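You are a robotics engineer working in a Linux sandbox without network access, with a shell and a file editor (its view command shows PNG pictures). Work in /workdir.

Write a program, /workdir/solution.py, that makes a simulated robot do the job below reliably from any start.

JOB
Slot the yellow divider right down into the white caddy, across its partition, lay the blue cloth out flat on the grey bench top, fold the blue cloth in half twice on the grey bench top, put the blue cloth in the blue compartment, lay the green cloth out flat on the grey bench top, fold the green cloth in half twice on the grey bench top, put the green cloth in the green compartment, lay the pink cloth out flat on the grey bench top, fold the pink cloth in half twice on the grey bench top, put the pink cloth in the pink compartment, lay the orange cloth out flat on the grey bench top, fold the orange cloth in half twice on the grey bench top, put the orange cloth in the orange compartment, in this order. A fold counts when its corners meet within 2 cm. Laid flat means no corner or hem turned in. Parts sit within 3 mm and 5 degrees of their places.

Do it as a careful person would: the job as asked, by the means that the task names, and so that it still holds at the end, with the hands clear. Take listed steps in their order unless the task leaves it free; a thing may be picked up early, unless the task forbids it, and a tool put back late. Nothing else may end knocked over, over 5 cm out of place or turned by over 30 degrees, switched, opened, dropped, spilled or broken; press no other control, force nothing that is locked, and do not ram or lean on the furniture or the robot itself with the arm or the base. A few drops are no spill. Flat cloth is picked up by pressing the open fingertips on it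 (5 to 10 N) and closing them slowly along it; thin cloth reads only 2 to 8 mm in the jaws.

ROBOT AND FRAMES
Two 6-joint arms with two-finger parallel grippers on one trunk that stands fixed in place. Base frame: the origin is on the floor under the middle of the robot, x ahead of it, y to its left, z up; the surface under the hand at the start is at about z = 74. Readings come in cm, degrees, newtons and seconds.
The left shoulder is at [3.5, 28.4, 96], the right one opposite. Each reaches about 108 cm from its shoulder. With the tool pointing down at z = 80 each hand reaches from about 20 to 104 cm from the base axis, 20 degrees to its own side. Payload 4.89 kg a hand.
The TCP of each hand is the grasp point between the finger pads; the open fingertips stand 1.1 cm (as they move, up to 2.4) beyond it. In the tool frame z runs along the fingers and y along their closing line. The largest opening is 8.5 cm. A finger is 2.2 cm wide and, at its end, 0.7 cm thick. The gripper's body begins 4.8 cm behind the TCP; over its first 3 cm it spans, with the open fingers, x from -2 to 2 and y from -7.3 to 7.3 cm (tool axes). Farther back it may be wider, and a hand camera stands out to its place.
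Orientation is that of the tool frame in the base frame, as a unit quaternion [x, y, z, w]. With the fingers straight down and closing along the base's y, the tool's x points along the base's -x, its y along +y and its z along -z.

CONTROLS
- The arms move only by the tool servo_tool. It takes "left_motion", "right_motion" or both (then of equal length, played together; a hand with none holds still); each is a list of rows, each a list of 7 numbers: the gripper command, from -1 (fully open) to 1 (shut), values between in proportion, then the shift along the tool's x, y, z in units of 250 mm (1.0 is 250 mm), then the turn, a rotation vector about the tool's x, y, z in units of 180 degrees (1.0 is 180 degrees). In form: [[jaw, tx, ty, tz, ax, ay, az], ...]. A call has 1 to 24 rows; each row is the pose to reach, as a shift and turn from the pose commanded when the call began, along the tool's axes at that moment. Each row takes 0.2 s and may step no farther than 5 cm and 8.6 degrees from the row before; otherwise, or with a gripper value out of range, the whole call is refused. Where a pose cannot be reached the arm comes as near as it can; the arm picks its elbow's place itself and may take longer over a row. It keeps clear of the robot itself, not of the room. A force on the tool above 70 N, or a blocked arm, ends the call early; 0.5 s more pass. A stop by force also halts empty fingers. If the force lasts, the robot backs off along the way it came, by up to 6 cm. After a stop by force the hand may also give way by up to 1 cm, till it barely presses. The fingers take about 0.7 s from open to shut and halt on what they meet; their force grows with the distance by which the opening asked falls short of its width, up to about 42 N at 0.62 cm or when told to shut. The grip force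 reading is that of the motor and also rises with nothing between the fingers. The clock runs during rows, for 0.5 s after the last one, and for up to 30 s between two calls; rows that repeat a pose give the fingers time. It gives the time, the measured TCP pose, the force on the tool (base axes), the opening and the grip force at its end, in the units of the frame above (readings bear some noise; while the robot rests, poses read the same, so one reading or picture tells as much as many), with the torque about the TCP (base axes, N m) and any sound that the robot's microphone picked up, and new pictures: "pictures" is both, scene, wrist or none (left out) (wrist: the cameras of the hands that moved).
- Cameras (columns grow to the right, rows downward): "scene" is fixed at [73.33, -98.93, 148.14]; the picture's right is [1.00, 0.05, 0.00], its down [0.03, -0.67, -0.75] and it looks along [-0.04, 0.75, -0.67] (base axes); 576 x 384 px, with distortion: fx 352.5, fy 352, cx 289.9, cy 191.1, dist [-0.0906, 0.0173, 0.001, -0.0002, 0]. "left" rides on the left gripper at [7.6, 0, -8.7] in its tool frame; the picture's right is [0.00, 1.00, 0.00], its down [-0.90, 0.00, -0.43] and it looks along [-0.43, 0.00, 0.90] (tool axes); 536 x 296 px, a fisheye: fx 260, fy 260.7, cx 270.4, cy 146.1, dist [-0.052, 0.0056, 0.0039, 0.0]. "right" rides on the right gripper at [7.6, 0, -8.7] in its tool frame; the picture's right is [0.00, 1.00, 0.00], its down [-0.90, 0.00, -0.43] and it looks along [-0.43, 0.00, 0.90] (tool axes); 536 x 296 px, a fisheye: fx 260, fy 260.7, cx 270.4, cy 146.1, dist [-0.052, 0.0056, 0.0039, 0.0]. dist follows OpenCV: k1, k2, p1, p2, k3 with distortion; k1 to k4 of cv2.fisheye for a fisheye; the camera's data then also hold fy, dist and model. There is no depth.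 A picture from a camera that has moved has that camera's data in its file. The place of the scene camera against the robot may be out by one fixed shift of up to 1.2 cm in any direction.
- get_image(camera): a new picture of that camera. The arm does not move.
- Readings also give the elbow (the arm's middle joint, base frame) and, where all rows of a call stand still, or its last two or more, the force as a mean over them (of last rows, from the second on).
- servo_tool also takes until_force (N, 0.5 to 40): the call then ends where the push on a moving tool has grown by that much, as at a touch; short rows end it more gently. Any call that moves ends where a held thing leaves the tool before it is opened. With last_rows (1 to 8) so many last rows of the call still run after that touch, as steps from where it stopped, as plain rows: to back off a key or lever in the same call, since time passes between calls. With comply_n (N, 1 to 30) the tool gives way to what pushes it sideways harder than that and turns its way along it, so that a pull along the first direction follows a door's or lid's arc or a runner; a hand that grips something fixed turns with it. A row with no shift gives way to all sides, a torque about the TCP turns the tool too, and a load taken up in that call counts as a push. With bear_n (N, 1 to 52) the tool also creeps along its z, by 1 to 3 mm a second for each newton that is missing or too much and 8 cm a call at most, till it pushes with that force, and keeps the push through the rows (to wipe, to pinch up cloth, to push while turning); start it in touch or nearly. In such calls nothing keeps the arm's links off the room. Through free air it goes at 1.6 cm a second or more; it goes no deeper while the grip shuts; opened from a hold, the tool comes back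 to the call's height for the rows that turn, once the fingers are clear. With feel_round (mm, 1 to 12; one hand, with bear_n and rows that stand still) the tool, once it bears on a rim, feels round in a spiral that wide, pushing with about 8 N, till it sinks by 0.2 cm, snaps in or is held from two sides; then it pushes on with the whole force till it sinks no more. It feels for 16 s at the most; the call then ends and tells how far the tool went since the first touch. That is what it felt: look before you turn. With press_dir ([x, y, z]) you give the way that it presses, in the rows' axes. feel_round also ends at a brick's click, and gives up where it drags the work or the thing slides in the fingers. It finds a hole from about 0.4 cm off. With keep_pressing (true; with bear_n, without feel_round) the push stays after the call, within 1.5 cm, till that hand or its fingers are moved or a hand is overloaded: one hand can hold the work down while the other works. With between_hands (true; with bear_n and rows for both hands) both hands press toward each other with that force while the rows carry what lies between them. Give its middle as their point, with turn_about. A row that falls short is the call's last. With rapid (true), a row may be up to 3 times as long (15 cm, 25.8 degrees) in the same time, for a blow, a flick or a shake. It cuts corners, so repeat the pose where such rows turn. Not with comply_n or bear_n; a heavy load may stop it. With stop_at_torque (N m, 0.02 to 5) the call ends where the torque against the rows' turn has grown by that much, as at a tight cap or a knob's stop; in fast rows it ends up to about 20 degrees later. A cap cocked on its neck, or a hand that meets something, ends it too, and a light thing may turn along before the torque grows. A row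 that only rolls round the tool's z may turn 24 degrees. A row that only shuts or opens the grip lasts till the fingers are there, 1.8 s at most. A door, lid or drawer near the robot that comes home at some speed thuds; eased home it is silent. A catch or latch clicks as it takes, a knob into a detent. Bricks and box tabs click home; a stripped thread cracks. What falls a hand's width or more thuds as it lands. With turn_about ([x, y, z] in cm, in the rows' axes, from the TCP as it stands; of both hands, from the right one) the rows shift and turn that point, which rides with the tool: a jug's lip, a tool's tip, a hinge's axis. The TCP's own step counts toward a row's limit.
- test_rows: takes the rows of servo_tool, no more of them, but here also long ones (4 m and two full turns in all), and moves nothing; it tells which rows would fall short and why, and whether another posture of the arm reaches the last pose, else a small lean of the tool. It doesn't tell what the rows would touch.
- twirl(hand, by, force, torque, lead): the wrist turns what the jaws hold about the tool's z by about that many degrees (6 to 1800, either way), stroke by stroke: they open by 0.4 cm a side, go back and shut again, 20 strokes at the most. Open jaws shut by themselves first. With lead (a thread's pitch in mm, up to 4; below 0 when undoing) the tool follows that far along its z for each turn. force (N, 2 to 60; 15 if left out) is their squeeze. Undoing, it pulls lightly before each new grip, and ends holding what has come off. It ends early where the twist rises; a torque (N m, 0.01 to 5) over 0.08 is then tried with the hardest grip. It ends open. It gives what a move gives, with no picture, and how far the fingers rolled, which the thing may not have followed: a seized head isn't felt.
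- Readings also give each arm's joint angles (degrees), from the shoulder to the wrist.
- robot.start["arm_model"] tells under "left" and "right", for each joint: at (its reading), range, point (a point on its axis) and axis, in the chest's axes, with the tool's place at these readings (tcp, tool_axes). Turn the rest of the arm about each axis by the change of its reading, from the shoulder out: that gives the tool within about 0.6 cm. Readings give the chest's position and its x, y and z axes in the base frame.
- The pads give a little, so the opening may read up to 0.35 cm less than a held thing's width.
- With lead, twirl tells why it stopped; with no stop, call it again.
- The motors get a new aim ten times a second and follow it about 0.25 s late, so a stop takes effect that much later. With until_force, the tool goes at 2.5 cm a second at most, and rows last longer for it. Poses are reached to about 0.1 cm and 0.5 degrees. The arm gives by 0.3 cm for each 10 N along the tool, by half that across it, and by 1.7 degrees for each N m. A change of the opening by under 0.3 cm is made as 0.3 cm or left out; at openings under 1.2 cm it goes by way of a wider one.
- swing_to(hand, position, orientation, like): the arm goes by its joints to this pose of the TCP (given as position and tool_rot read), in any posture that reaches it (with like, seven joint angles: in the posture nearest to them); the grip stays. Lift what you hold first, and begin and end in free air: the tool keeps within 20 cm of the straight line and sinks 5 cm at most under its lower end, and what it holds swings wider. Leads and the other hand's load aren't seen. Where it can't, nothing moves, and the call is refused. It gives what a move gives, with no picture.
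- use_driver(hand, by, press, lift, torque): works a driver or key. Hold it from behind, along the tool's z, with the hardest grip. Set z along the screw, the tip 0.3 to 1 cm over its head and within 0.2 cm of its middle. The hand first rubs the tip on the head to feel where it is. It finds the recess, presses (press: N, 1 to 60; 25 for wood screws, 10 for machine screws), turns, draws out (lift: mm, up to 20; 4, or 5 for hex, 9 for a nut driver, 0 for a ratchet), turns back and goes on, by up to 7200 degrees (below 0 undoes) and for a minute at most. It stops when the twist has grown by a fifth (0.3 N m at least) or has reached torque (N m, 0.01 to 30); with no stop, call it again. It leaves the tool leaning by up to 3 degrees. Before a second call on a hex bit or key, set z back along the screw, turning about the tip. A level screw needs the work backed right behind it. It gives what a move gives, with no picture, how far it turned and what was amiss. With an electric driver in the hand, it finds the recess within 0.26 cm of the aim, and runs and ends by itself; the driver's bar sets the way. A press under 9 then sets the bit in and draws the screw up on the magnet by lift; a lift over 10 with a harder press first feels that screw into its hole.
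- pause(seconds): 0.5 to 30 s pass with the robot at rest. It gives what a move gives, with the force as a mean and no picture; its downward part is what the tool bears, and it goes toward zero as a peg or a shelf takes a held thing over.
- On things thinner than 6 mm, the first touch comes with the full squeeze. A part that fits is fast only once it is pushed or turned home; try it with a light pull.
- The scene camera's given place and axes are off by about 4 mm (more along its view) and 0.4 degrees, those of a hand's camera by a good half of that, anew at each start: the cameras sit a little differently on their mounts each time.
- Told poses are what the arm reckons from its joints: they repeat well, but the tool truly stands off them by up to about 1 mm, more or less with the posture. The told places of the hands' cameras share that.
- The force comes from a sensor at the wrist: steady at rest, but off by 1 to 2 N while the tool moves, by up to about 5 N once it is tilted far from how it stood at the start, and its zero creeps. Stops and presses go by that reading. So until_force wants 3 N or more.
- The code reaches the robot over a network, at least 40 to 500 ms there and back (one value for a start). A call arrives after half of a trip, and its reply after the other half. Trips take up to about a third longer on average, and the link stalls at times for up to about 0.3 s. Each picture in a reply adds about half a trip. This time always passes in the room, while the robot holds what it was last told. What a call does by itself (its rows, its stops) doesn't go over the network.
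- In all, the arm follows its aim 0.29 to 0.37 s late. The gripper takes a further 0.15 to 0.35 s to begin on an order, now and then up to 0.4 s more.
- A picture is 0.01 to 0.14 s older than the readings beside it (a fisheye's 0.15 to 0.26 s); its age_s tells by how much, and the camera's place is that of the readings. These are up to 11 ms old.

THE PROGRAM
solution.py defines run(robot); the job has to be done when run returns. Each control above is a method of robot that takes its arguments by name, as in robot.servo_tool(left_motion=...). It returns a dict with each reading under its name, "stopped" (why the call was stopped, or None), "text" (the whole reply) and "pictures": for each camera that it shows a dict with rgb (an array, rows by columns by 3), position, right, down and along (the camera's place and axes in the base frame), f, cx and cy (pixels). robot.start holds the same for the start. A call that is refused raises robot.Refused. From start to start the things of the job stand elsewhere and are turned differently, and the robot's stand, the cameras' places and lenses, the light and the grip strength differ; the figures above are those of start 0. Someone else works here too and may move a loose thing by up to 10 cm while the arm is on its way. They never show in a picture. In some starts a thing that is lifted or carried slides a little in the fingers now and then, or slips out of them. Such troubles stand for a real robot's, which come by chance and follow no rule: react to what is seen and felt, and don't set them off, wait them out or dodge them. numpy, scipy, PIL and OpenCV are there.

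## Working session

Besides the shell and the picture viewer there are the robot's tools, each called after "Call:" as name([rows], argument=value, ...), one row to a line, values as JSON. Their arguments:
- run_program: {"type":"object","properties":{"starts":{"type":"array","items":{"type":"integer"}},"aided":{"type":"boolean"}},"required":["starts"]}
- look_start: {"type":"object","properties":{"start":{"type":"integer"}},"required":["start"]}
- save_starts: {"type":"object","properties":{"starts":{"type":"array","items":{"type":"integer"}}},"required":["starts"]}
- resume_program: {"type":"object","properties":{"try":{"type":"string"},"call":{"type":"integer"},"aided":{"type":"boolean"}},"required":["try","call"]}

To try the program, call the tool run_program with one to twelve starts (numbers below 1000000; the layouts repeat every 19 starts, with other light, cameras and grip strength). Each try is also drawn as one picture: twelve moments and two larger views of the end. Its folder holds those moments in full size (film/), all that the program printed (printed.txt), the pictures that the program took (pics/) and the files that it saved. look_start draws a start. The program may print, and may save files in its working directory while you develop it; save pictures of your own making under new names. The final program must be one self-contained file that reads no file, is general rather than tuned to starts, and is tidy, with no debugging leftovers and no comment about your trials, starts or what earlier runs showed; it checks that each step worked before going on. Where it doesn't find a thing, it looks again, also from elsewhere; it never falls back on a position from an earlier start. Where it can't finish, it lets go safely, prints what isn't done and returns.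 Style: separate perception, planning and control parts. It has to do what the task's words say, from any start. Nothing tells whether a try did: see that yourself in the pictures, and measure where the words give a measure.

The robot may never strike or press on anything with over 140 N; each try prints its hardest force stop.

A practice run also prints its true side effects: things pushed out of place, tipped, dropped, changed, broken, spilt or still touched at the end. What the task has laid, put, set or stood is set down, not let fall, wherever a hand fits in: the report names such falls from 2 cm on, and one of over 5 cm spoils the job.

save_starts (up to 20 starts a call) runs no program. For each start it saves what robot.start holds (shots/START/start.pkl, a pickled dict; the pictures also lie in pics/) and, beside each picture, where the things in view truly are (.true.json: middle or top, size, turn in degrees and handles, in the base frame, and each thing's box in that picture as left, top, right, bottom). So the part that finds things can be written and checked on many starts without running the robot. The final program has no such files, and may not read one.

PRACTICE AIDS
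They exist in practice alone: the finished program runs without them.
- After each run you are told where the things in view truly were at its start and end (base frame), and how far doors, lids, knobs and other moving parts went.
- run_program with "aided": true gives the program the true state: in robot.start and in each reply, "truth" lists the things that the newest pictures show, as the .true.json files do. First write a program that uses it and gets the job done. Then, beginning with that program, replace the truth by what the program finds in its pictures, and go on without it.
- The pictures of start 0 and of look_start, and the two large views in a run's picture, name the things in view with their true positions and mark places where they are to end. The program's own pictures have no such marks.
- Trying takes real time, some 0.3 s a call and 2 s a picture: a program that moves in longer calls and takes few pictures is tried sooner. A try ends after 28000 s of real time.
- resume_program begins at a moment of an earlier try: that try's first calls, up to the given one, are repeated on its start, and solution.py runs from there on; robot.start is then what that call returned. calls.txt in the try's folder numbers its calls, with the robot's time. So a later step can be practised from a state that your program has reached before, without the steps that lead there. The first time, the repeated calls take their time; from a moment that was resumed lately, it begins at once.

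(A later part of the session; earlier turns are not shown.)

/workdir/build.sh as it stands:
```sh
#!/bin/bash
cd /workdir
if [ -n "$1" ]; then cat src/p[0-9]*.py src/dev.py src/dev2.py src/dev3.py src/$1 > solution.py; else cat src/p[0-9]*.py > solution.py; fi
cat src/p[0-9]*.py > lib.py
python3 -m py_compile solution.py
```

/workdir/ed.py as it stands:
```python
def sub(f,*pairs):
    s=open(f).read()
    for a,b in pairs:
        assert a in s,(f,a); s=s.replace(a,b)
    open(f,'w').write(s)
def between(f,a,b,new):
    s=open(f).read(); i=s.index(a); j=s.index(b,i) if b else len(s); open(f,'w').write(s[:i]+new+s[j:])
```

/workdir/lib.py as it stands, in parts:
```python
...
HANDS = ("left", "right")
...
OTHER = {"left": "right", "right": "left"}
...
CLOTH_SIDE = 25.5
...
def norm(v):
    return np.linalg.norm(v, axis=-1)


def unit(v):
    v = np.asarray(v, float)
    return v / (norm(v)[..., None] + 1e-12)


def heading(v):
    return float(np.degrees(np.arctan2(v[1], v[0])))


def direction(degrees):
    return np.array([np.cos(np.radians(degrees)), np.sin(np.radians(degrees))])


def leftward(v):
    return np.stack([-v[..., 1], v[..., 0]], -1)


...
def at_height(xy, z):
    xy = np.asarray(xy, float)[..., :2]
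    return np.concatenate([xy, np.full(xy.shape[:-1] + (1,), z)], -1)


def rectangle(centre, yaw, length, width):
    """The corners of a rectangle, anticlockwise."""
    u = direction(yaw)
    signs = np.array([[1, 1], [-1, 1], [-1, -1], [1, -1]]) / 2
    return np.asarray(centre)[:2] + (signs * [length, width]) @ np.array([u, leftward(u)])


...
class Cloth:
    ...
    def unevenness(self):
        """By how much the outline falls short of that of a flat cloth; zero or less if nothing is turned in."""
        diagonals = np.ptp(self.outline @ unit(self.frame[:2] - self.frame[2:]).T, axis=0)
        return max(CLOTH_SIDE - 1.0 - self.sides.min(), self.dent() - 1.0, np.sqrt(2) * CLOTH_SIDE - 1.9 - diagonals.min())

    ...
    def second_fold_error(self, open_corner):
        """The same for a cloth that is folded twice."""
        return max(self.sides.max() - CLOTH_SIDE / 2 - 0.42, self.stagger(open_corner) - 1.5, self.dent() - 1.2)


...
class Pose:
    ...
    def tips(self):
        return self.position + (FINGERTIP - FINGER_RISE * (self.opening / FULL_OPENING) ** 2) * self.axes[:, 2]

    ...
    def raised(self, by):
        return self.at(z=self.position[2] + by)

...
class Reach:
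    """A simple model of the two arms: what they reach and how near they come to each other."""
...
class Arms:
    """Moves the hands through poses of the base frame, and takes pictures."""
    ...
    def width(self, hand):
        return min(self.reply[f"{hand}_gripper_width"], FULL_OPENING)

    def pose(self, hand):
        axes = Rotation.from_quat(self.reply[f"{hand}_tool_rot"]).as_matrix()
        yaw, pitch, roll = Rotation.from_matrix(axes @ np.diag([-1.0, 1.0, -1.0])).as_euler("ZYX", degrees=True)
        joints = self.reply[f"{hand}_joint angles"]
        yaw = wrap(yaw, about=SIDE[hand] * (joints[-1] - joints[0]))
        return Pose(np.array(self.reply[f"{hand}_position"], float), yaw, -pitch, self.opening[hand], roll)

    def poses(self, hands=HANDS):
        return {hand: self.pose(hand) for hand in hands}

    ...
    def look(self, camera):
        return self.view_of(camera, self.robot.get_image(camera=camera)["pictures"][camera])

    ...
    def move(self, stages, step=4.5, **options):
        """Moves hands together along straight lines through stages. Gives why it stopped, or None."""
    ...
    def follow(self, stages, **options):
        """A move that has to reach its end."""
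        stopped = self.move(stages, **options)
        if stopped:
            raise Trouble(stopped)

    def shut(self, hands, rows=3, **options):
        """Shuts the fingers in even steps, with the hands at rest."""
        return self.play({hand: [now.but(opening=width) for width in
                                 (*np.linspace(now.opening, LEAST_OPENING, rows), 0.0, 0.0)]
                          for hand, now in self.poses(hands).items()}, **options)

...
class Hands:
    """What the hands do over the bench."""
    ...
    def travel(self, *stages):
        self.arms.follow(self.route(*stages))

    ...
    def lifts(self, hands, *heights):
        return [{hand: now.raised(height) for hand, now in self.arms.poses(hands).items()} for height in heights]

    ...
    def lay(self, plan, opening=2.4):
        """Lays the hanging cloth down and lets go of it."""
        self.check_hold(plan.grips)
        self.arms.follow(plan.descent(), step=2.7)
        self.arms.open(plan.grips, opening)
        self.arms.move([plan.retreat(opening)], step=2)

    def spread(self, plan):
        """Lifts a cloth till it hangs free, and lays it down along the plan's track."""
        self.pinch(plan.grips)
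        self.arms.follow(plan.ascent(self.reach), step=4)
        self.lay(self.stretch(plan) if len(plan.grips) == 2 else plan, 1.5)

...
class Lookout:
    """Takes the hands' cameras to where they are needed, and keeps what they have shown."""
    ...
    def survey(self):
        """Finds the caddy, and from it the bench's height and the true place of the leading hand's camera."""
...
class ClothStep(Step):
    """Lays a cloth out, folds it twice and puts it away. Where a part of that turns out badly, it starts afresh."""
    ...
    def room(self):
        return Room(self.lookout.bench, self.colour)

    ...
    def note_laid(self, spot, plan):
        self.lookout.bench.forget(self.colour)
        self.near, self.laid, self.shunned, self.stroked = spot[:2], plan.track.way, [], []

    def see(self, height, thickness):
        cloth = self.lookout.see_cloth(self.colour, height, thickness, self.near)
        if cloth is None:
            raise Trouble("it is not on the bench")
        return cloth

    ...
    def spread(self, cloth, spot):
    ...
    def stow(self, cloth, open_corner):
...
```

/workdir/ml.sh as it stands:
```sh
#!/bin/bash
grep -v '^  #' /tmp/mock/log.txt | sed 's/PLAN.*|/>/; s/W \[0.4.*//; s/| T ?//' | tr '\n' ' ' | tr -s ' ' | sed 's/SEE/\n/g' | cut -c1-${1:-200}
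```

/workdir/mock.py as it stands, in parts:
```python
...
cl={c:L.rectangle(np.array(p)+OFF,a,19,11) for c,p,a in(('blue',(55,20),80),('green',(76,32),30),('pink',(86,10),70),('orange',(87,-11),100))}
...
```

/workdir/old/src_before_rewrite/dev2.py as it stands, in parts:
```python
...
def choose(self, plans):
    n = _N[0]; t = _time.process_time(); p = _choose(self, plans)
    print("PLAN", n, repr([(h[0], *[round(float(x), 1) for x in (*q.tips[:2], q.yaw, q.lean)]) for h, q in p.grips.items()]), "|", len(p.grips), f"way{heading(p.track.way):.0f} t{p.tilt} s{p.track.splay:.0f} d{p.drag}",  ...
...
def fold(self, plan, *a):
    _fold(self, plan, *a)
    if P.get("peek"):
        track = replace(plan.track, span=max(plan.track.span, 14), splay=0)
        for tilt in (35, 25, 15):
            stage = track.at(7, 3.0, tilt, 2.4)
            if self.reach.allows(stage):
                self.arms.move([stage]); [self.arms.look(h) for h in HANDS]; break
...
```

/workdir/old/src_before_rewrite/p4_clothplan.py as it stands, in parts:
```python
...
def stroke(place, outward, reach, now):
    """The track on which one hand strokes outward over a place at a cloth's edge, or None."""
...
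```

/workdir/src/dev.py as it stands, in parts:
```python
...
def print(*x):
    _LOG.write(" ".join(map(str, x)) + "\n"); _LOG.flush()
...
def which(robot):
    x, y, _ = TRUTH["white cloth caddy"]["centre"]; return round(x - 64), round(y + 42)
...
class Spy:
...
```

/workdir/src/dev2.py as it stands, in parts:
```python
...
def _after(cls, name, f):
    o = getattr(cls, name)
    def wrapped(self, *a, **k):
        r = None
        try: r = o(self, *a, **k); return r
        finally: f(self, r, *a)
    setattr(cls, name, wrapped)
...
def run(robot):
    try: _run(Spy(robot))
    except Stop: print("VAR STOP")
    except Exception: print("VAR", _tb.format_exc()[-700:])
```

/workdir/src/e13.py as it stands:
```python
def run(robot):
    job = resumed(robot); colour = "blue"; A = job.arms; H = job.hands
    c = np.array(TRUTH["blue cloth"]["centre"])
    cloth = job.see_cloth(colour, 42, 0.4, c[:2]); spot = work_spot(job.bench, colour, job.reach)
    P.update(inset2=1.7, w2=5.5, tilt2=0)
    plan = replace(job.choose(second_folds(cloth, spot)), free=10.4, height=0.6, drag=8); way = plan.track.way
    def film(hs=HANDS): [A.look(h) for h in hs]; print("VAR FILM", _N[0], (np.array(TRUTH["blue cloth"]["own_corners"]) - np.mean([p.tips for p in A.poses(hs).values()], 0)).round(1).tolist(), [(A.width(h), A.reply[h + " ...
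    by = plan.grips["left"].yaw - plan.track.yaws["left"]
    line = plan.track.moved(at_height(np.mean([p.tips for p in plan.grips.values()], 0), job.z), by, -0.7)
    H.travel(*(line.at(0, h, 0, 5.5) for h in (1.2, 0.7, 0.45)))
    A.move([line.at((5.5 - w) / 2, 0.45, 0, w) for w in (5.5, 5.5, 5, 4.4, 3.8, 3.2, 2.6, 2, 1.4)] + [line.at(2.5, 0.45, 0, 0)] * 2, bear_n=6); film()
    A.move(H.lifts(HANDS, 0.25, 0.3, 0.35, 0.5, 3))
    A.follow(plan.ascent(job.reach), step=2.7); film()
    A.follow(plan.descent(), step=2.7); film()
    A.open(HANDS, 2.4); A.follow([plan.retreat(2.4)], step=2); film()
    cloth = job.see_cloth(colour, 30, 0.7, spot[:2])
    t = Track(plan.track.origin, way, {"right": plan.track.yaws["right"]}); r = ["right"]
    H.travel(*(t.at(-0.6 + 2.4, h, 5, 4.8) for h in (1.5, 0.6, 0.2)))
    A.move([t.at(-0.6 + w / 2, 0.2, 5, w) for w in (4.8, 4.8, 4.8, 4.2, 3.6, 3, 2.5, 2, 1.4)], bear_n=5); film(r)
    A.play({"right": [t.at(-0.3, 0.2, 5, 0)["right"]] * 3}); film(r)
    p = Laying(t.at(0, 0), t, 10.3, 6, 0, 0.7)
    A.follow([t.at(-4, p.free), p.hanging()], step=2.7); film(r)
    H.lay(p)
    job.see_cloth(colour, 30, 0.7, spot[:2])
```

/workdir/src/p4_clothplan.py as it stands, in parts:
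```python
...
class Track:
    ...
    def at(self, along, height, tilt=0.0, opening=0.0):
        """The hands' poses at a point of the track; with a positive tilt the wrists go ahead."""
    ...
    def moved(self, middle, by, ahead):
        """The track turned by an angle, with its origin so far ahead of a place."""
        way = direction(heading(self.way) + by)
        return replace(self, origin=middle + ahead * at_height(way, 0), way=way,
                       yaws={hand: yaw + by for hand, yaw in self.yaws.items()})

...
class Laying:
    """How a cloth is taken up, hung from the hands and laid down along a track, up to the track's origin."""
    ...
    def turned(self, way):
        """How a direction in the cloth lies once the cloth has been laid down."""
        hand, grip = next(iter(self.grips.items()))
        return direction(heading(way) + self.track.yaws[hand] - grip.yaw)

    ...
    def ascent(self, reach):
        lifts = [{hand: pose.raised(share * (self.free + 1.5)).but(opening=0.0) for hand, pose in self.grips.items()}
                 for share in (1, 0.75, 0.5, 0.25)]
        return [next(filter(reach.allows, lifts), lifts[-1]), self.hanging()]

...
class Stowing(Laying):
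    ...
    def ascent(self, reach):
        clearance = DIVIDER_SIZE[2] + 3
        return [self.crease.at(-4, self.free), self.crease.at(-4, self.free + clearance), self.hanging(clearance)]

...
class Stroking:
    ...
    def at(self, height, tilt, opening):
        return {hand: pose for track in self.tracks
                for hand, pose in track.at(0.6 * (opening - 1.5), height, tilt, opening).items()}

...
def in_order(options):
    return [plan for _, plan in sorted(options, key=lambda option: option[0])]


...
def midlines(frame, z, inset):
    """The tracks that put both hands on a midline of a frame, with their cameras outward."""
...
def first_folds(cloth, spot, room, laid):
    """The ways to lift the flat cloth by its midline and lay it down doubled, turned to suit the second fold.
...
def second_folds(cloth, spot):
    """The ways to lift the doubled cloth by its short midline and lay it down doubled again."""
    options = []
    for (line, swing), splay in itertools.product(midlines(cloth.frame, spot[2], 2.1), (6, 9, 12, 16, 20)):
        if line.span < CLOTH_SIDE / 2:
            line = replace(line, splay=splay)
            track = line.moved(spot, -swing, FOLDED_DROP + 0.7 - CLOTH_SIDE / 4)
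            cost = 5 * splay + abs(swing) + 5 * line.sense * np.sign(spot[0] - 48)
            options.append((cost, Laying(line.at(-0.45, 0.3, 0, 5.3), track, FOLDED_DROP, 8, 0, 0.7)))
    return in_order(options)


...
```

View /workdir/v/a.png

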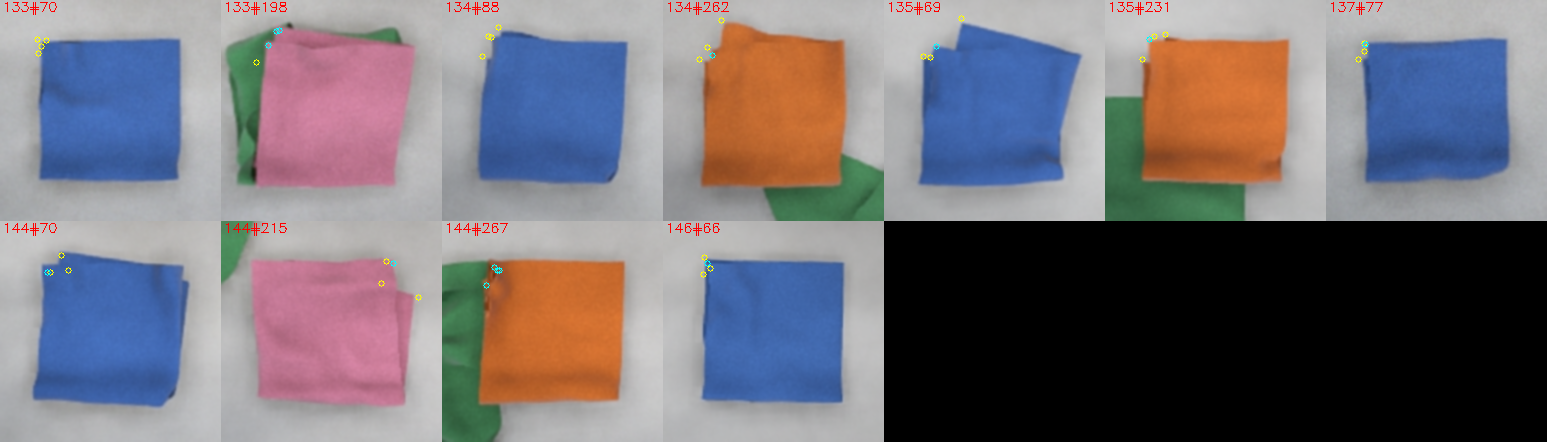

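```bash
cd /workdir && for d in runs/01[6-9]_* runs/020_*; do echo "== $d"; grep -E "^(VAR|SEE|W )" $d/log.txt | sed 's/, / /g' | cut -c1-190; done
```

```text
== runs/016_start134
VAR KEYS True []
== runs/017_start133
VAR KEYS True []
== runs/018_start134
SEE 3 blue 0.4 | t214 [25.5 12.4 25.7 12.7] 0.9 | T [25.2 0.8 25.2 0.4 25.5 24.9] [0.1 1.6 1.  0.1] 0.51 top1.6
W [0.45 0.84]
VAR FILM 9 [[5.0 10.7 -2.9] [-11.0 0.7 -1.9] [-11.3 -0.1 -2.4] [4.9 10.3 -2.9]]
VAR FILM 12 [[2.7 9.6 -6.9] [-8.4 2.3 -6.6] [-8.6 1.4 -6.7] [2.3 9.1 -6.9]]
VAR FILM 15 [[0.4 6.7 -10.3] [-1.7 5.6 -9.9] [-0.9 4.3 -11.5] [0.2 6.4 -10.5]]
VAR FILM 18 [[4.7 6.7 -8.6] [0.0 5.6 -8.6] [4.2 4.3 -8.6] [3.8 6.4 -8.6]]
VAR FILM 21 [[7.3 6.8 -7.1] [4.0 6.0 -7.1] [6.8 4.4 -7.1] [6.1 6.6 -7.1]]
VAR FILM 24 [[10.1 7.0 -0.7] [8.4 6.6 -1.0] [10.6 5.0 -1.0] [9.7 7.1 -1.0]]
VAR FILM 28 [[10.3 7.1 -4.0] [8.6 6.7 -4.3] [10.8 5.2 -4.3] [10.0 7.3 -4.3]]
SEE 30 blue 0.7 | t257 [13.  12.8 13.4 13. ] 0.9 | T [1.7 2.7 2.2 0.4 2.0 1.5] [0.4 0.1 0.1 0.1] 0.28 top1.9
== runs/019_start134
SEE 3 blue 0.4 | t214 [25.5 12.4 25.7 12.7] 0.9 | T [25.2 0.8 25.2 0.4 25.5 24.9] [0.1 1.6 1.  0.1] 0.51 top1.6
VAR FILM 8 [[8.5 9.1 -0.7] [-11.9 -2.9 0.6] [-11.9 -3.6 0.0] [8.4 8.7 -0.7]] [(6.13 0.0) (0.53 7.0)]
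VAR FILM 11 [[6.7 9.6 -0.3] [-11.4 -0.7 0.4] [-11.7 -2.2 0.2] [6.7 9.2 -0.3]] [(0.84 16.7) (0.48 7.0)]
VAR FILM 14 [[5.7 9.5 -3.1] [-10.8 0.5 -2.2] [-11.3 -0.9 -2.6] [5.7 9.2 -3.1]] [(0.81 17.3) (0.39 3.6)]
VAR FILM 17 [[0.9 4.6 -10.5] [-1.5 4.9 -9.9] [-0.7 4.0 -11.4] [0.4 4.6 -10.4]] [(0.81 16.6) (0.39 3.3)]
VAR FILM 20 [[10.5 5.0 -0.5] [8.2 6.0 -0.9] [10.4 4.8 -0.8] [10.0 5.1 -0.8]] [(0.81 16.8) (0.45 4.0)]
VAR FILM 24 [[10.9 5.2 -4.0] [8.6 6.1 -4.4] [10.8 5.0 -4.3] [10.5 5.2 -4.3]] [(2.41 0.0) (2.44 0.1)]
SEE 26 blue 0.7 | t265 [13.5 12.5 12.5 13. ] 1.0 | T [2.5 2.5 0.4 0.4 0.2 2.1] [0.5 0.1 0.2 0.2] 0.27 top2.4
VAR FILM 29 [[12.5 5.2 0.1] [10.2 6.1 -0.3] [12.4 5.0 -0.2] [12.1 5.2 -0.2]] [(4.56 0.4)]
VAR FILM 31 [[10.7 5.1 0.2] [8.5 6.1 -0.1] [10.7 4.9 -0.2] [10.4 5.1 -0.2]] [(1.29 0.1)]
VAR FILM 33 [[10.4 5.0 0.1] [8.2 6.0 -0.2] [10.4 4.8 -0.2] [10.1 5.1 -0.2]] [(0.64 9.7)]
VAR FILM 35 [[-0.1 4.8 -10.4] [-3.3 5.2 -9.9] [-1.4 4.9 -10.7] [-0.4 5.1 -10.3]] [(0.31 32.9)]
SEE 40 blue 0.7 | t289 [13.  12.7 12.7 12.7] 0.8 | T [2.1 2.0 0.4 0.4 0.4 1.7] [0.5 0.1 0.2 0.2] 0.26 top2.4
== runs/020_start134
SEE 3 blue 0.4 | t214 [25.5 12.4 25.7 12.7] 0.9 | T [25.2 0.8 25.2 0.4 25.5 24.9] [0.1 1.6 1.  0.1] 0.51 top1.6
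W [0.48 0.36]
VAR FILM 9 [[5.6 9.6 -2.9] [-9.8 1.0 -2.0] [-10.2 -0.3 -2.4] [5.5 9.3 -2.9]] [(0.48 32.7) (0.36 32.5)]
VAR FILM 12 [[1.1 5.5 -10.0] [-1.8 4.6 -9.0] [-1.2 3.7 -10.3] [1.0 5.5 -10.2]] [(0.48 32.6) (0.36 32.7)]
VAR FILM 15 [[10.1 5.9 -0.9] [7.6 5.0 -1.0] [9.7 3.4 -1.0] [10.3 5.6 -1.0]] [(0.39 33.2) (0.36 32.5)]
VAR FILM 19 [[14.3 4.9 -2.3] [11.7 4.1 -2.5] [13.6 2.3 -2.5] [14.4 4.5 -2.5]] [(2.41 0.1) (2.35 0.0)]
SEE 21 blue 0.7 | t250 [13.3 13.1 12.6 13.3] 0.8 | T [2.7 2.6 2.3 0.4 2.7 2.7] [0.3 0.1 0.1 0.1] 0.28 top3.5
VAR FILM 24 [[11.1 6.1 0.0] [8.7 5.2 -0.2] [10.7 3.6 -0.2] [11.3 5.8 -0.2]] [(1.2 2.3)]
VAR FILM 26 [[10.9 6.3 0.1] [8.5 5.3 -0.1] [10.6 3.8 -0.1] [11.1 6.0 -0.1]] [(0.87 31.5)]
VAR FILM 28 [[1.2 6.1 -11.4] [-2.0 5.6 -10.4] [-4.0 3.8 -12.0] [-2.8 4.7 -12.3]] [(0.84 30.7)]
SEE 33 blue 0.7 | t271 [12.9 12.5 15.1 12.9] 1.6 | T [2.2 5.4 1.7 2.1 3.3 4.4] [0.1 0.3 0.1 0.1] 0.29 top2.4
```

```bash
cd /workdir && python3 sheet.py 023_start174 9 0.15 q
```

```text
(no output)
```

View /workdir/v/a.png

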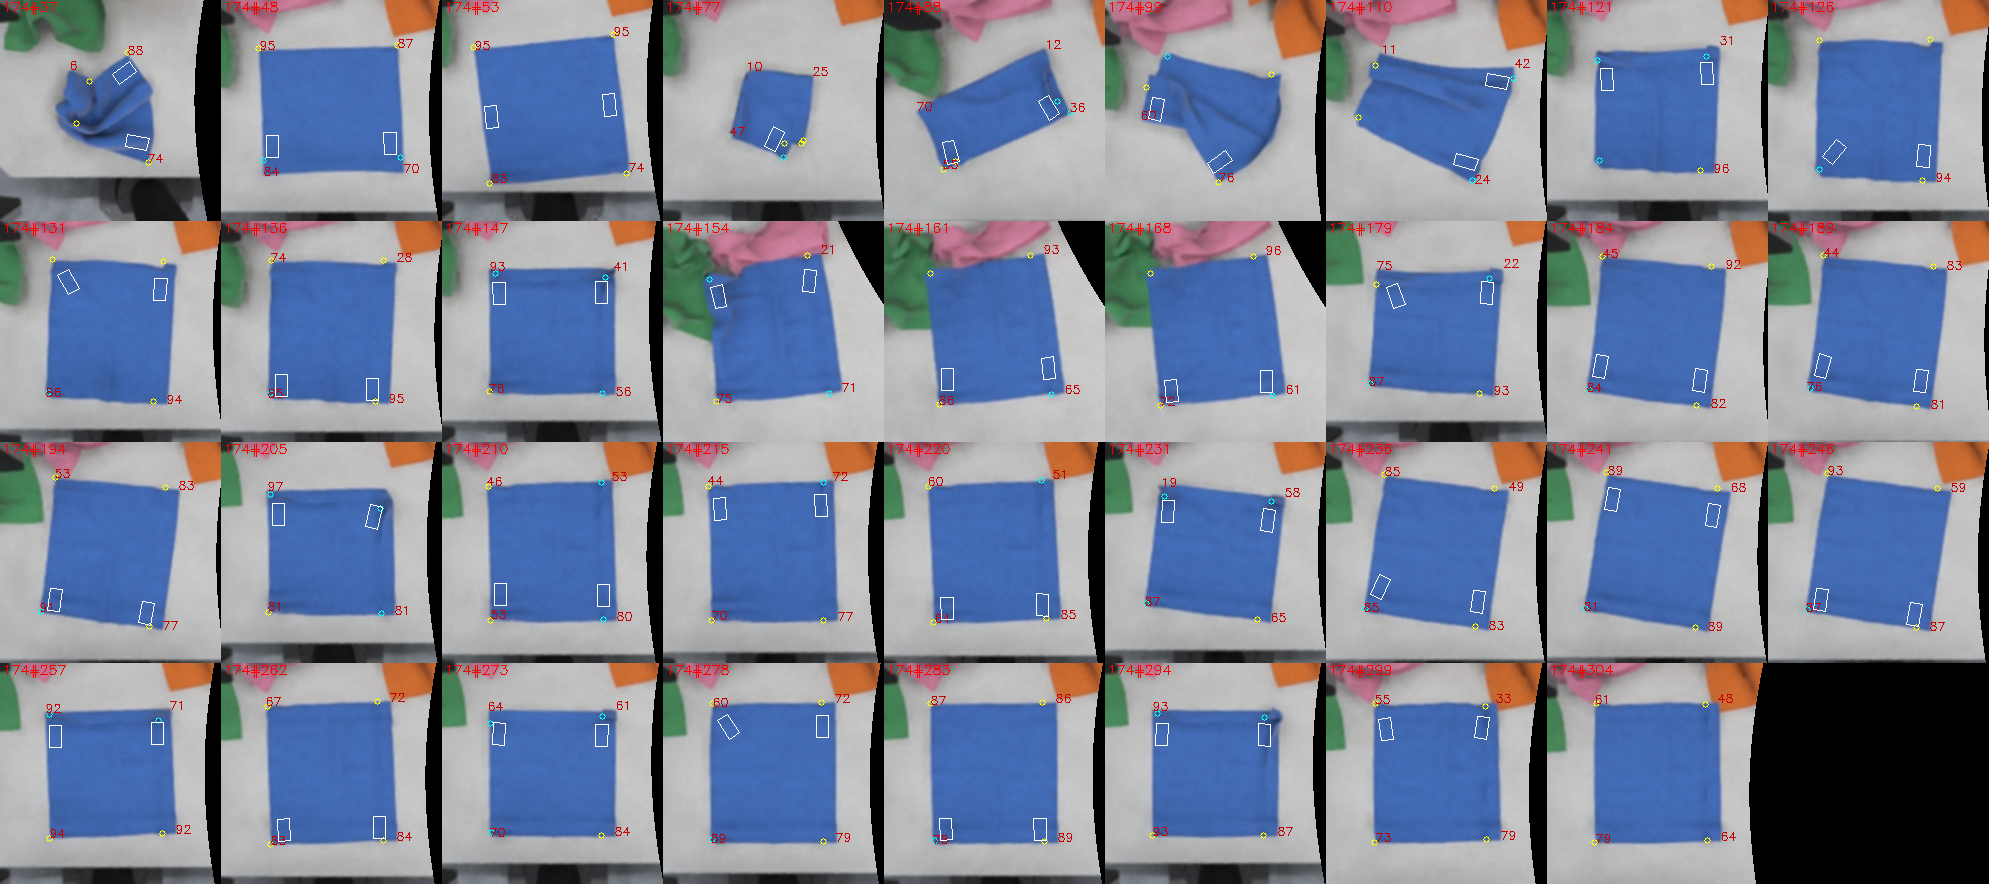

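```bash
cd /workdir
for d in runs/015_*; do echo -n "$d: "; grep -E "^SEE" $d/log.txt | awk '{printf "%s%s:%s:%s ", substr($3,1,1), ($4=="0.15"?"":"F"), $6, ($4=="0.15"?$7:"")}'; echo; done
```

```text
runs/015_start133: b:t68:0.36 b:t111:[25.3 bF:t142: bF:t176: bF:DONE: g:t206:0.23 g:t246:0.27 g:t288:[25. g:t304:[25.2 g:t342:[24.7 p:t359:0.29 p:t396:0.39 p:t434:0.43 p:t471:[24.8 pF:t508: pF:t541: pF:DONE: o:t568:0.38 o:t617:0.41 o:t654:0.44 o:t704:[24.8 o:t744:[25.1 
runs/015_start134: b:t74:0.36 b:t127:[23.9 b:t160:[25.3 b:t178:[25.4 bF:t212: bF:t248: bF:DONE: g:t283:0.24 p:t330:0.25 p:t370:0.52 p:t402:0.51 p:t454:[26.3 p:t495:0.61 o:t552:0.38 o:t601:0.42 o:t641:0.46 o:t680:[25.1 o:t719:[25.2 oF:t746: oF:t780: oF:DONE: 
runs/015_start135: b:t63:0.36 b:t104:[25. bF:t132: bF:t165: bF:DONE: g:t197:0.21 g:t232:0.23 g:t272:0.49 g:t311:[24.3 g:t348:[25.3 p:t384:0.21 o:t443:0.38 o:t479:[25.5 o:t518:[25.2 oF:t545: oF:t577: oF:DONE: 
runs/015_start137: b:t63:0.36 b:t102:[24.6 b:t122:[25.3 bF:t156: bF:t186: bF:DONE: g:t208:0.21 g:t241:0.5 g:t281:0.51 g:t315:0.47 g:t355:[23.9 p:t397:0.27 p:t435:0.46 p:t472:0.38 p:t509:[24.8 p:t524:[25.3 o:t568:0.37 o:t608:[25.2 o:t651:[25.3 o:t664:[24.9 o:t701:[25.6 
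runs/015_start144: b:t65:0.36 b:t105:[25.3 b:t115:[25.1 bF:t143: bF:t174: bF:DONE: g:t201:0.21 g:t240:0.47 g:t282:0.53 g:t318:[24.9 g:t352:0.31 p:t398:0.25 p:t437:[23.7 p:t473:[25.3 p:t512:[25.5 pF:t537: pF:t566: pF:DONE: o:t595:0.38 o:t636:[25.3 oF:t664: oF:t694: oF:DONE: 
runs/015_start146: b:t67:0.36 b:t108:[25.2 bF:t138: bF:t167: bF:DONE: g:t196:0.26 p:t245:0.26 p:t280:0.31 p:t327:0.62 p:t366:[24.1 p:t377:0.39 o:t426:0.38 o:t467:0.46 o:t512:0.69 o:t547:[25.5 o:t558:[25.3 
```

```bash
cd /workdir && PYTHONPATH=. python3 - <<'E'
from ed import *
sub('src/p4_clothplan.py',("line.at(-0.45, 0.3, 0, 5.3)","line.at(0, 0.3, 0, 5.3)"))
E
cat >> src/dev2.py <<'E'
LAY = {}
def corners_of(colour): return np.array(TRUTH[colour + " cloth"]["own_corners"])
def note_sides(colour, plan, k):
    if colour + " cloth" not in TRUTH: return
    h, g = next(iter(plan.grips.items())); way = direction(heading(plan.track.way) - plan.track.yaws[h] + g.yaw)
    LAY[k] = (corners_of(colour)[:, :2] - np.mean([p.tips[:2] for p in plan.grips.values()], 0)) @ way
    LAY["z"] = corners_of(colour)[:, 2] - 74
def order(): return np.argsort([{(0, 0): 0, (1, 0): 1, (1, 1): 2, (0, 1): 3}[int(a > 0), int(b > 0)] for a, b in zip(LAY[1], LAY[2])])
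def fmt(v): return "[" + " ".join(f"{x:.1f}" for x in v) + "]"
def layers(colour, way):
    c = corners_of(colour)[order()]; m = np.array(TRUTH[colour + " cloth"]["centre"]); q = c[:, :2] - c[0, :2]
    lat = leftward(way) * np.sign((c[:, :2].mean(0) - m[:2]) @ leftward(way))
    return f"MAX {norm(c[:, None, :2] - c[:, :2]).max():.1f} long{fmt(-q[1:] @ way)} lat{fmt(q[1:] @ lat)} z{fmt(c[:, 2] - 74)}"
E
cat > src/e14.py <<'E'
OFFS = [(0,0),(0,5),(-5,0),(-15,0),(-10,0),(0,10),(5,0),(-10,5),(0,-5),(5,5),(-10,-5),(5,-10)]
def prelude(robot):
    lo = Lookout(Hands(Arms(robot), Reach(robot.start))); lo.survey()
    lo.bench.solids["stand"] = rectangle(lo.caddy.position + [0, 21, 0], 0, 34, 5)
    s = ClothStep(lo, "blue"); s.moves = iter(range(4)); s.leeway = 5
    s.near = np.array(TRUTH["blue cloth"]["centre"][:2])
    return lo, s
def first(s):
    H = s.hands
    c = s.see(38, 0.15); s.spread(c, s.spot()); c = s.see(48, 0.15); s.stroke(c); c = s.see(48, 0.15)
    if c.unevenness() > 0.3: s.stroke(c); c = s.see(48, 0.15)
    spot = s.spot(); plan = H.choose(first_folds(c, spot, s.room(), s.laid)); note_sides(s.colour, plan, 1)
    H.fold(plan); s.note_laid(spot, plan)
    return s.see(42, 0.4)
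def trial(robot):
    lo, s = prelude(robot); H, A = s.hands, s.arms
    v = VARS[OFFS.index(which(robot)) % len(VARS)]; print("VAR", v)
    doubled = first(s); spot = s.spot(); options = []
    for (line, swing), splay in itertools.product(midlines(doubled.frame, spot[2], v.get("inset", 1.9)), (6, 9, 12, 16, 20)):
        if line.span < CLOTH_SIDE / 2:
            line = replace(line, splay=splay); free = 12.9 - v["w"] / 2
            track = line.moved(spot, -swing, free + 0.7 - CLOTH_SIDE / 4)
            options.append((5 * splay + abs(swing) + 5 * line.sense * np.sign(spot[0] - 48), Laying(line.at(0, 0.3, 0, v["w"]), track, free, 8, 0, 0.7)))
    plan = H.choose(in_order(options)); note_sides("blue", plan, 2); poses = plan.grips
    ch = max(HANDS, key=lambda h: poses[h].xy @ s.laid); oh = OTHER[ch]; rows = int(1.4 * v["w"] + 0.6)
    if v.get("seq"):
        H.travel(*({ch: poses[ch].raised(h), oh: poses[oh].raised(0.9)} for h in (0.9, 0.4, 0.18)))
        A.shut([ch], rows=rows, bear_n=7); A.look(oh)
        A.move([{oh: poses[oh].raised(0.18)}]); A.shut([oh], rows=rows, bear_n=4)
    else:
        H.travel(*({hand: pose.raised(height) for hand, pose in poses.items()} for height in (0.9, 0.4, 0.18)))
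        A.shut(poses, rows=rows, bear_n=v.get("n", 7))
    A.look(oh); A.look(ch); n = _N[0]
    A.move(H.lifts(poses, 0.25, 0.3, 0.35, 0.5, 3)); w = [A.width(oh), A.width(ch)]
    A.follow(plan.ascent(s.reach), step=2.7); A.look(oh)
    hang = A.pose(oh).tips[2] - corners_of("blue")[order(), 2]
    H.lay(plan); open_corner = -unit(plan.turned(s.laid) + plan.track.way); s.note_laid(spot, plan)
    cloth = s.see(30, 0.7); e = cloth.second_fold_error(open_corner)
    print("\nRES", v, n, "W", w, "len", fmt(abs(LAY[2][order()])), "curl", fmt(LAY["z"][order()]), "hang", fmt(hang), layers("blue", s.laid), f"E{e:.1f}")
    ways = []; _after(Hands, "lay", lambda self, r, p, *a: ways.append(p.track.way))
    ws = []; _after(Hands, "clamp", lambda self, r, c: ws.append([self.arms.width(h) for h in c.yaws]))
    s.stow(cloth, open_corner)
    print("\nRES    stow", ws, layers("blue", ways[-1]))
def run(robot):
    try: trial(Spy(robot))
    except Stop: print("VAR STOP")
    except Exception: print("RES", _tb.format_exc()[-500:])
VARS = [dict(w=6.1, seq=1), dict(w=7.4), dict(w=5.3, inset=1.2), dict(w=5.3, n=14)]
E
./build.sh e14.py; cat mock.py | head -70; python3 mock.py 3; ./ml.sh | tail -8
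```

```text
"""Kinematic stand-in for the robot: runs solution.py to catch coding slips."""
import sys,os,pickle,copy,runpy,numpy as np,cv2
from scipy.spatial.transform import Rotation as R
S=int(sys.argv[1]); start=pickle.load(open(f'/workdir/shots/{S}/start.pkl','rb'))
OFF=np.array([(0,0),(0,5),(-5,0),(-15,0),(-10,0),(-5,0),(0,10),(5,0),(0,5),(-10,5),(0,0),(0,-5),(-10,0),(5,5),(5,5),(-5,0),(-10,5),(-10,-5),(5,-10)][S])
os.makedirs('/tmp/mock',exist_ok=True); os.chdir('/tmp/mock'); sys.path.insert(0,'/workdir'); import solution as L
rng=np.random.default_rng(S)
COL=dict(blue=(70,105,185),green=(75,150,95),pink=(205,125,155),orange=(200,105,55),yellow=(200,150,30))
cad=np.array([64,-42])+OFF; W={'div':L.Placed(np.r_[cad+[0,21],77.2],0.)}
cl={c:L.rectangle(np.array(p)+OFF,a,19,11) for c,p,a in(('blue',(55,20),80),('green',(76,32),30),('pink',(86,10),70),('orange',(87,-11),100))}
def render(pic):
    v=L.View.__new__(L.View); v.data=pic; v.place(np.zeros(6)); im=np.full((pic['rgb'].shape[0]*3,pic['rgb'].shape[1]*3,3),60,np.uint8)
    def poly(P,c,hull=False):
        Q=np.vstack([np.linspace(a,b,40) for a,b in zip(P,np.roll(P,-1,0))]); cv2.fillPoly(im,[np.round((v.project(Q)*3+1)*8).astype(np.int32)],c,cv2.LINE_8,3)
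    poly(L.at_height(L.rectangle(np.array([78,0])+OFF,0,70,140),74),(180,180,180))
    for c,m in L.LABELS.items():
        poly(L.at_height(L.rectangle(cad+m,0,13,13),74.45),COL[c]); poly(L.at_height(L.rectangle(cad+m,0,1.5,7),74.45),(200,200,200))
    poly(L.at_height(L.rectangle(cad+[0,21],0,22,5),74.5),(50,50,50))
    for c,P in cl.items(): poly(L.at_height(P,74.2),COL[c])
    B=W['div'].to_base(L.BOX_CORNERS*L.DIVIDER_SIZE)
    for f in((0,1,5,4),(2,3,7,6),(1,3,7,5)): poly(B[list(f)],COL['yellow'])
    return cv2.resize(im,None,fx=1/3,fy=1/3,interpolation=cv2.INTER_AREA)
class Robot:
    class Refused(Exception): pass
    def __init__(s):
        s.shut={}; s.r=dict(start); s.start=start; s.Rm={h:R.from_quat(start[h+'_tool_rot']).as_matrix() for h in L.HANDS}
        start['truth']=[dict(name='white cloth caddy',centre=[*cad,76],yaw=0)]
        for p in start['pictures'].values(): p['rgb']=render(p)
    def servo_tool(s,**k):
        r=dict(s.r); r['stopped']=None; r['pictures']={}; n=set()
        for h in L.HANDS:
            if h+'_motion' not in k: continue
            rows=np.array(k[h+'_motion']); n.add(len(rows)); assert 1<=len(rows)<=24 and len(n)==1 and abs(rows[:,0]).max()<=1
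            p0,R0=np.array(r[h+'_position']),s.Rm[h]; pp,Rp=p0,R0; j=list(r[h+'_joint angles'])
            for row in rows:
                p=p0+R0@row[1:4]*25; Rn=R0@R.from_rotvec(row[4:]*np.pi).as_matrix(); rv=R.from_matrix(Rp.T@Rn).as_rotvec(degrees=True)
                assert np.linalg.norm(p-pp)<=5 and (np.linalg.norm(rv)<=8.6 or np.linalg.norm(rv[:2])<1e-3 and abs(rv[2])<24),(p-pp,rv)
                assert not(row[0]<1 and s.shut.get(h) and p[2]>83 and 'force' not in str(s.r.get('stopped')) and s.shut[h]=='pinch'),'opened in the air'
                s.shut[h]=row[0]==1 and ('pinch' if 'bear_n' in k and rows[0,0]<1 else s.shut.get(h) or 1)
                j[-1]+=L.SIDE[h]*L.wrap(L.heading(Rn[:,0])-L.heading(Rp[:,0])); pp,Rp=p,Rn
            s.Rm[h]=Rp; r[h+'_position']=pp.round(2).tolist(); r[h+'_tool_rot']=R.from_matrix(Rp).as_quat().tolist(); r[h+'_joint angles']=j
            r[h+'_gripper_width']=max((1-rows[-1,0])*4.25,0.4)
        r['clock']=round(r['clock']+0.2*len(rows)+0.9,1)
        if k.get('until_force') in (4,8.5): r['right_position'][2]+=1; r['stopped']='force'
        if k.get('until_force')==3 and len(k)==3: r['stopped']='force'
        s.r=r; return r
    def test_rows(s,**k): assert all(len(v)<=24 for v in k.values()); return dict(text='ok',stopped=None)
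    def pause(s,seconds): return s.r
    def get_image(s,camera):
        p=dict(start['pictures'][camera])
        if camera!='scene':
            M=s.Rm[camera]; p.update(position=s.r[camera+'_position']+M@[7.6,0,-8.7],right=M@[0,1,0],down=M@[-.903,0,-.43],along=M@[-.43,0,.903])
        p['rgb']=render(p); return dict(pictures={camera:p})
def hook(name,f):
    o=getattr(L.Hands,name)
    def w(self,*a,**k): r=o(self,*a,**k); f(*a); return r
    setattr(L.Hands,name,w)
BAD=0.25*(len(sys.argv)>2)
def put(p,back,l,w,c=None):
    t=p.track; m=np.mean([g.xy for g in p.grips.values()],0); c=max(cl,key=lambda c:L.depth_inside(cl[c],m))
    cl[c]=L.rectangle(t.origin[:2]-back*t.way,L.heading(t.way),l,w); W['c']=c
    if BAD and c=='green' and 'p' not in W: W['p']=1; cl['pink']=L.rectangle(np.array([66,-3])+OFF,20,22,12)
def laid(p,*a):
    if isinstance(p,L.Stowing): put(p,p.free-6,12.7+4*(rng.random()<BAD),12.7)
    elif p.free<12: put(p,p.free-5.7,12.7+3*(rng.random()<BAD),25.3 if p.track.span>15 else 12.7)
    else: put(p,p.free-12.7,*([rng.choice([25.3,22.7]),25.3] if len(p.grips)==2 else [24,14]))
hook('lay',laid)
hook('slot',lambda *a:W.update(div=L.Placed(np.r_[cad,77.0],0.)))
def stroked(t,*a):
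    if 'c' in W and 540<abs(L.area(cl[W['c']])) and rng.random()<0.5: cl[W['c']]=L.rectangle(cl[W['c']].mean(0),0,25.3,25.3)
clock 26.2
RES Traceback (most recent call last): File "/workdir/solution.py", line 1865, in run try: trial(Spy(robot)) ~~~~~^^^^^^^^^^^^ File "/workdir/solution.py", line 1836, in trial lo, s = prelude(robot); 
```

```bash
cd /workdir && PYTHONPATH=. python3 - <<'E'
from ed import *
sub('mock.py',("return dict(pictures={camera:p})","return dict(pictures={camera:p},truth=[dict(name=c+' cloth',centre=[*P.mean(0),74.2],own_corners=L.at_height(P,74.1).round(1).tolist(),lies_open=1,top_z=75) for c,P in cl.items()])"))
E
python3 mock.py 0; grep -A8 RES /tmp/mock/log.txt | grep -v "^  #" | cut -c1-250
```

```text
clock 146.7
RES {'w': 6.1, 'seq': 1} 50 W [0.4, 0.4] len [12.7 12.6 12.7 12.6] curl [0.1 0.1 0.1 0.1] hang [12.4 12.4 12.4 12.4] MAX 18.0 long[-12.7 -12.7 -0.0] lat[0.1 12.8 12.7] z[0.1 0.1 0.1 0.1] E-0.7
PLAN 58 [('r', 55.4, 3.0, -90.0, 0.0)] | 1 way180   
W [0.4]
--
RES    stow [[0.4]] MAX 18.0 long[-12.7 -12.7 -0.0] lat[-0.0 12.7 12.7] z[0.1 0.1 0.1 0.1]
```

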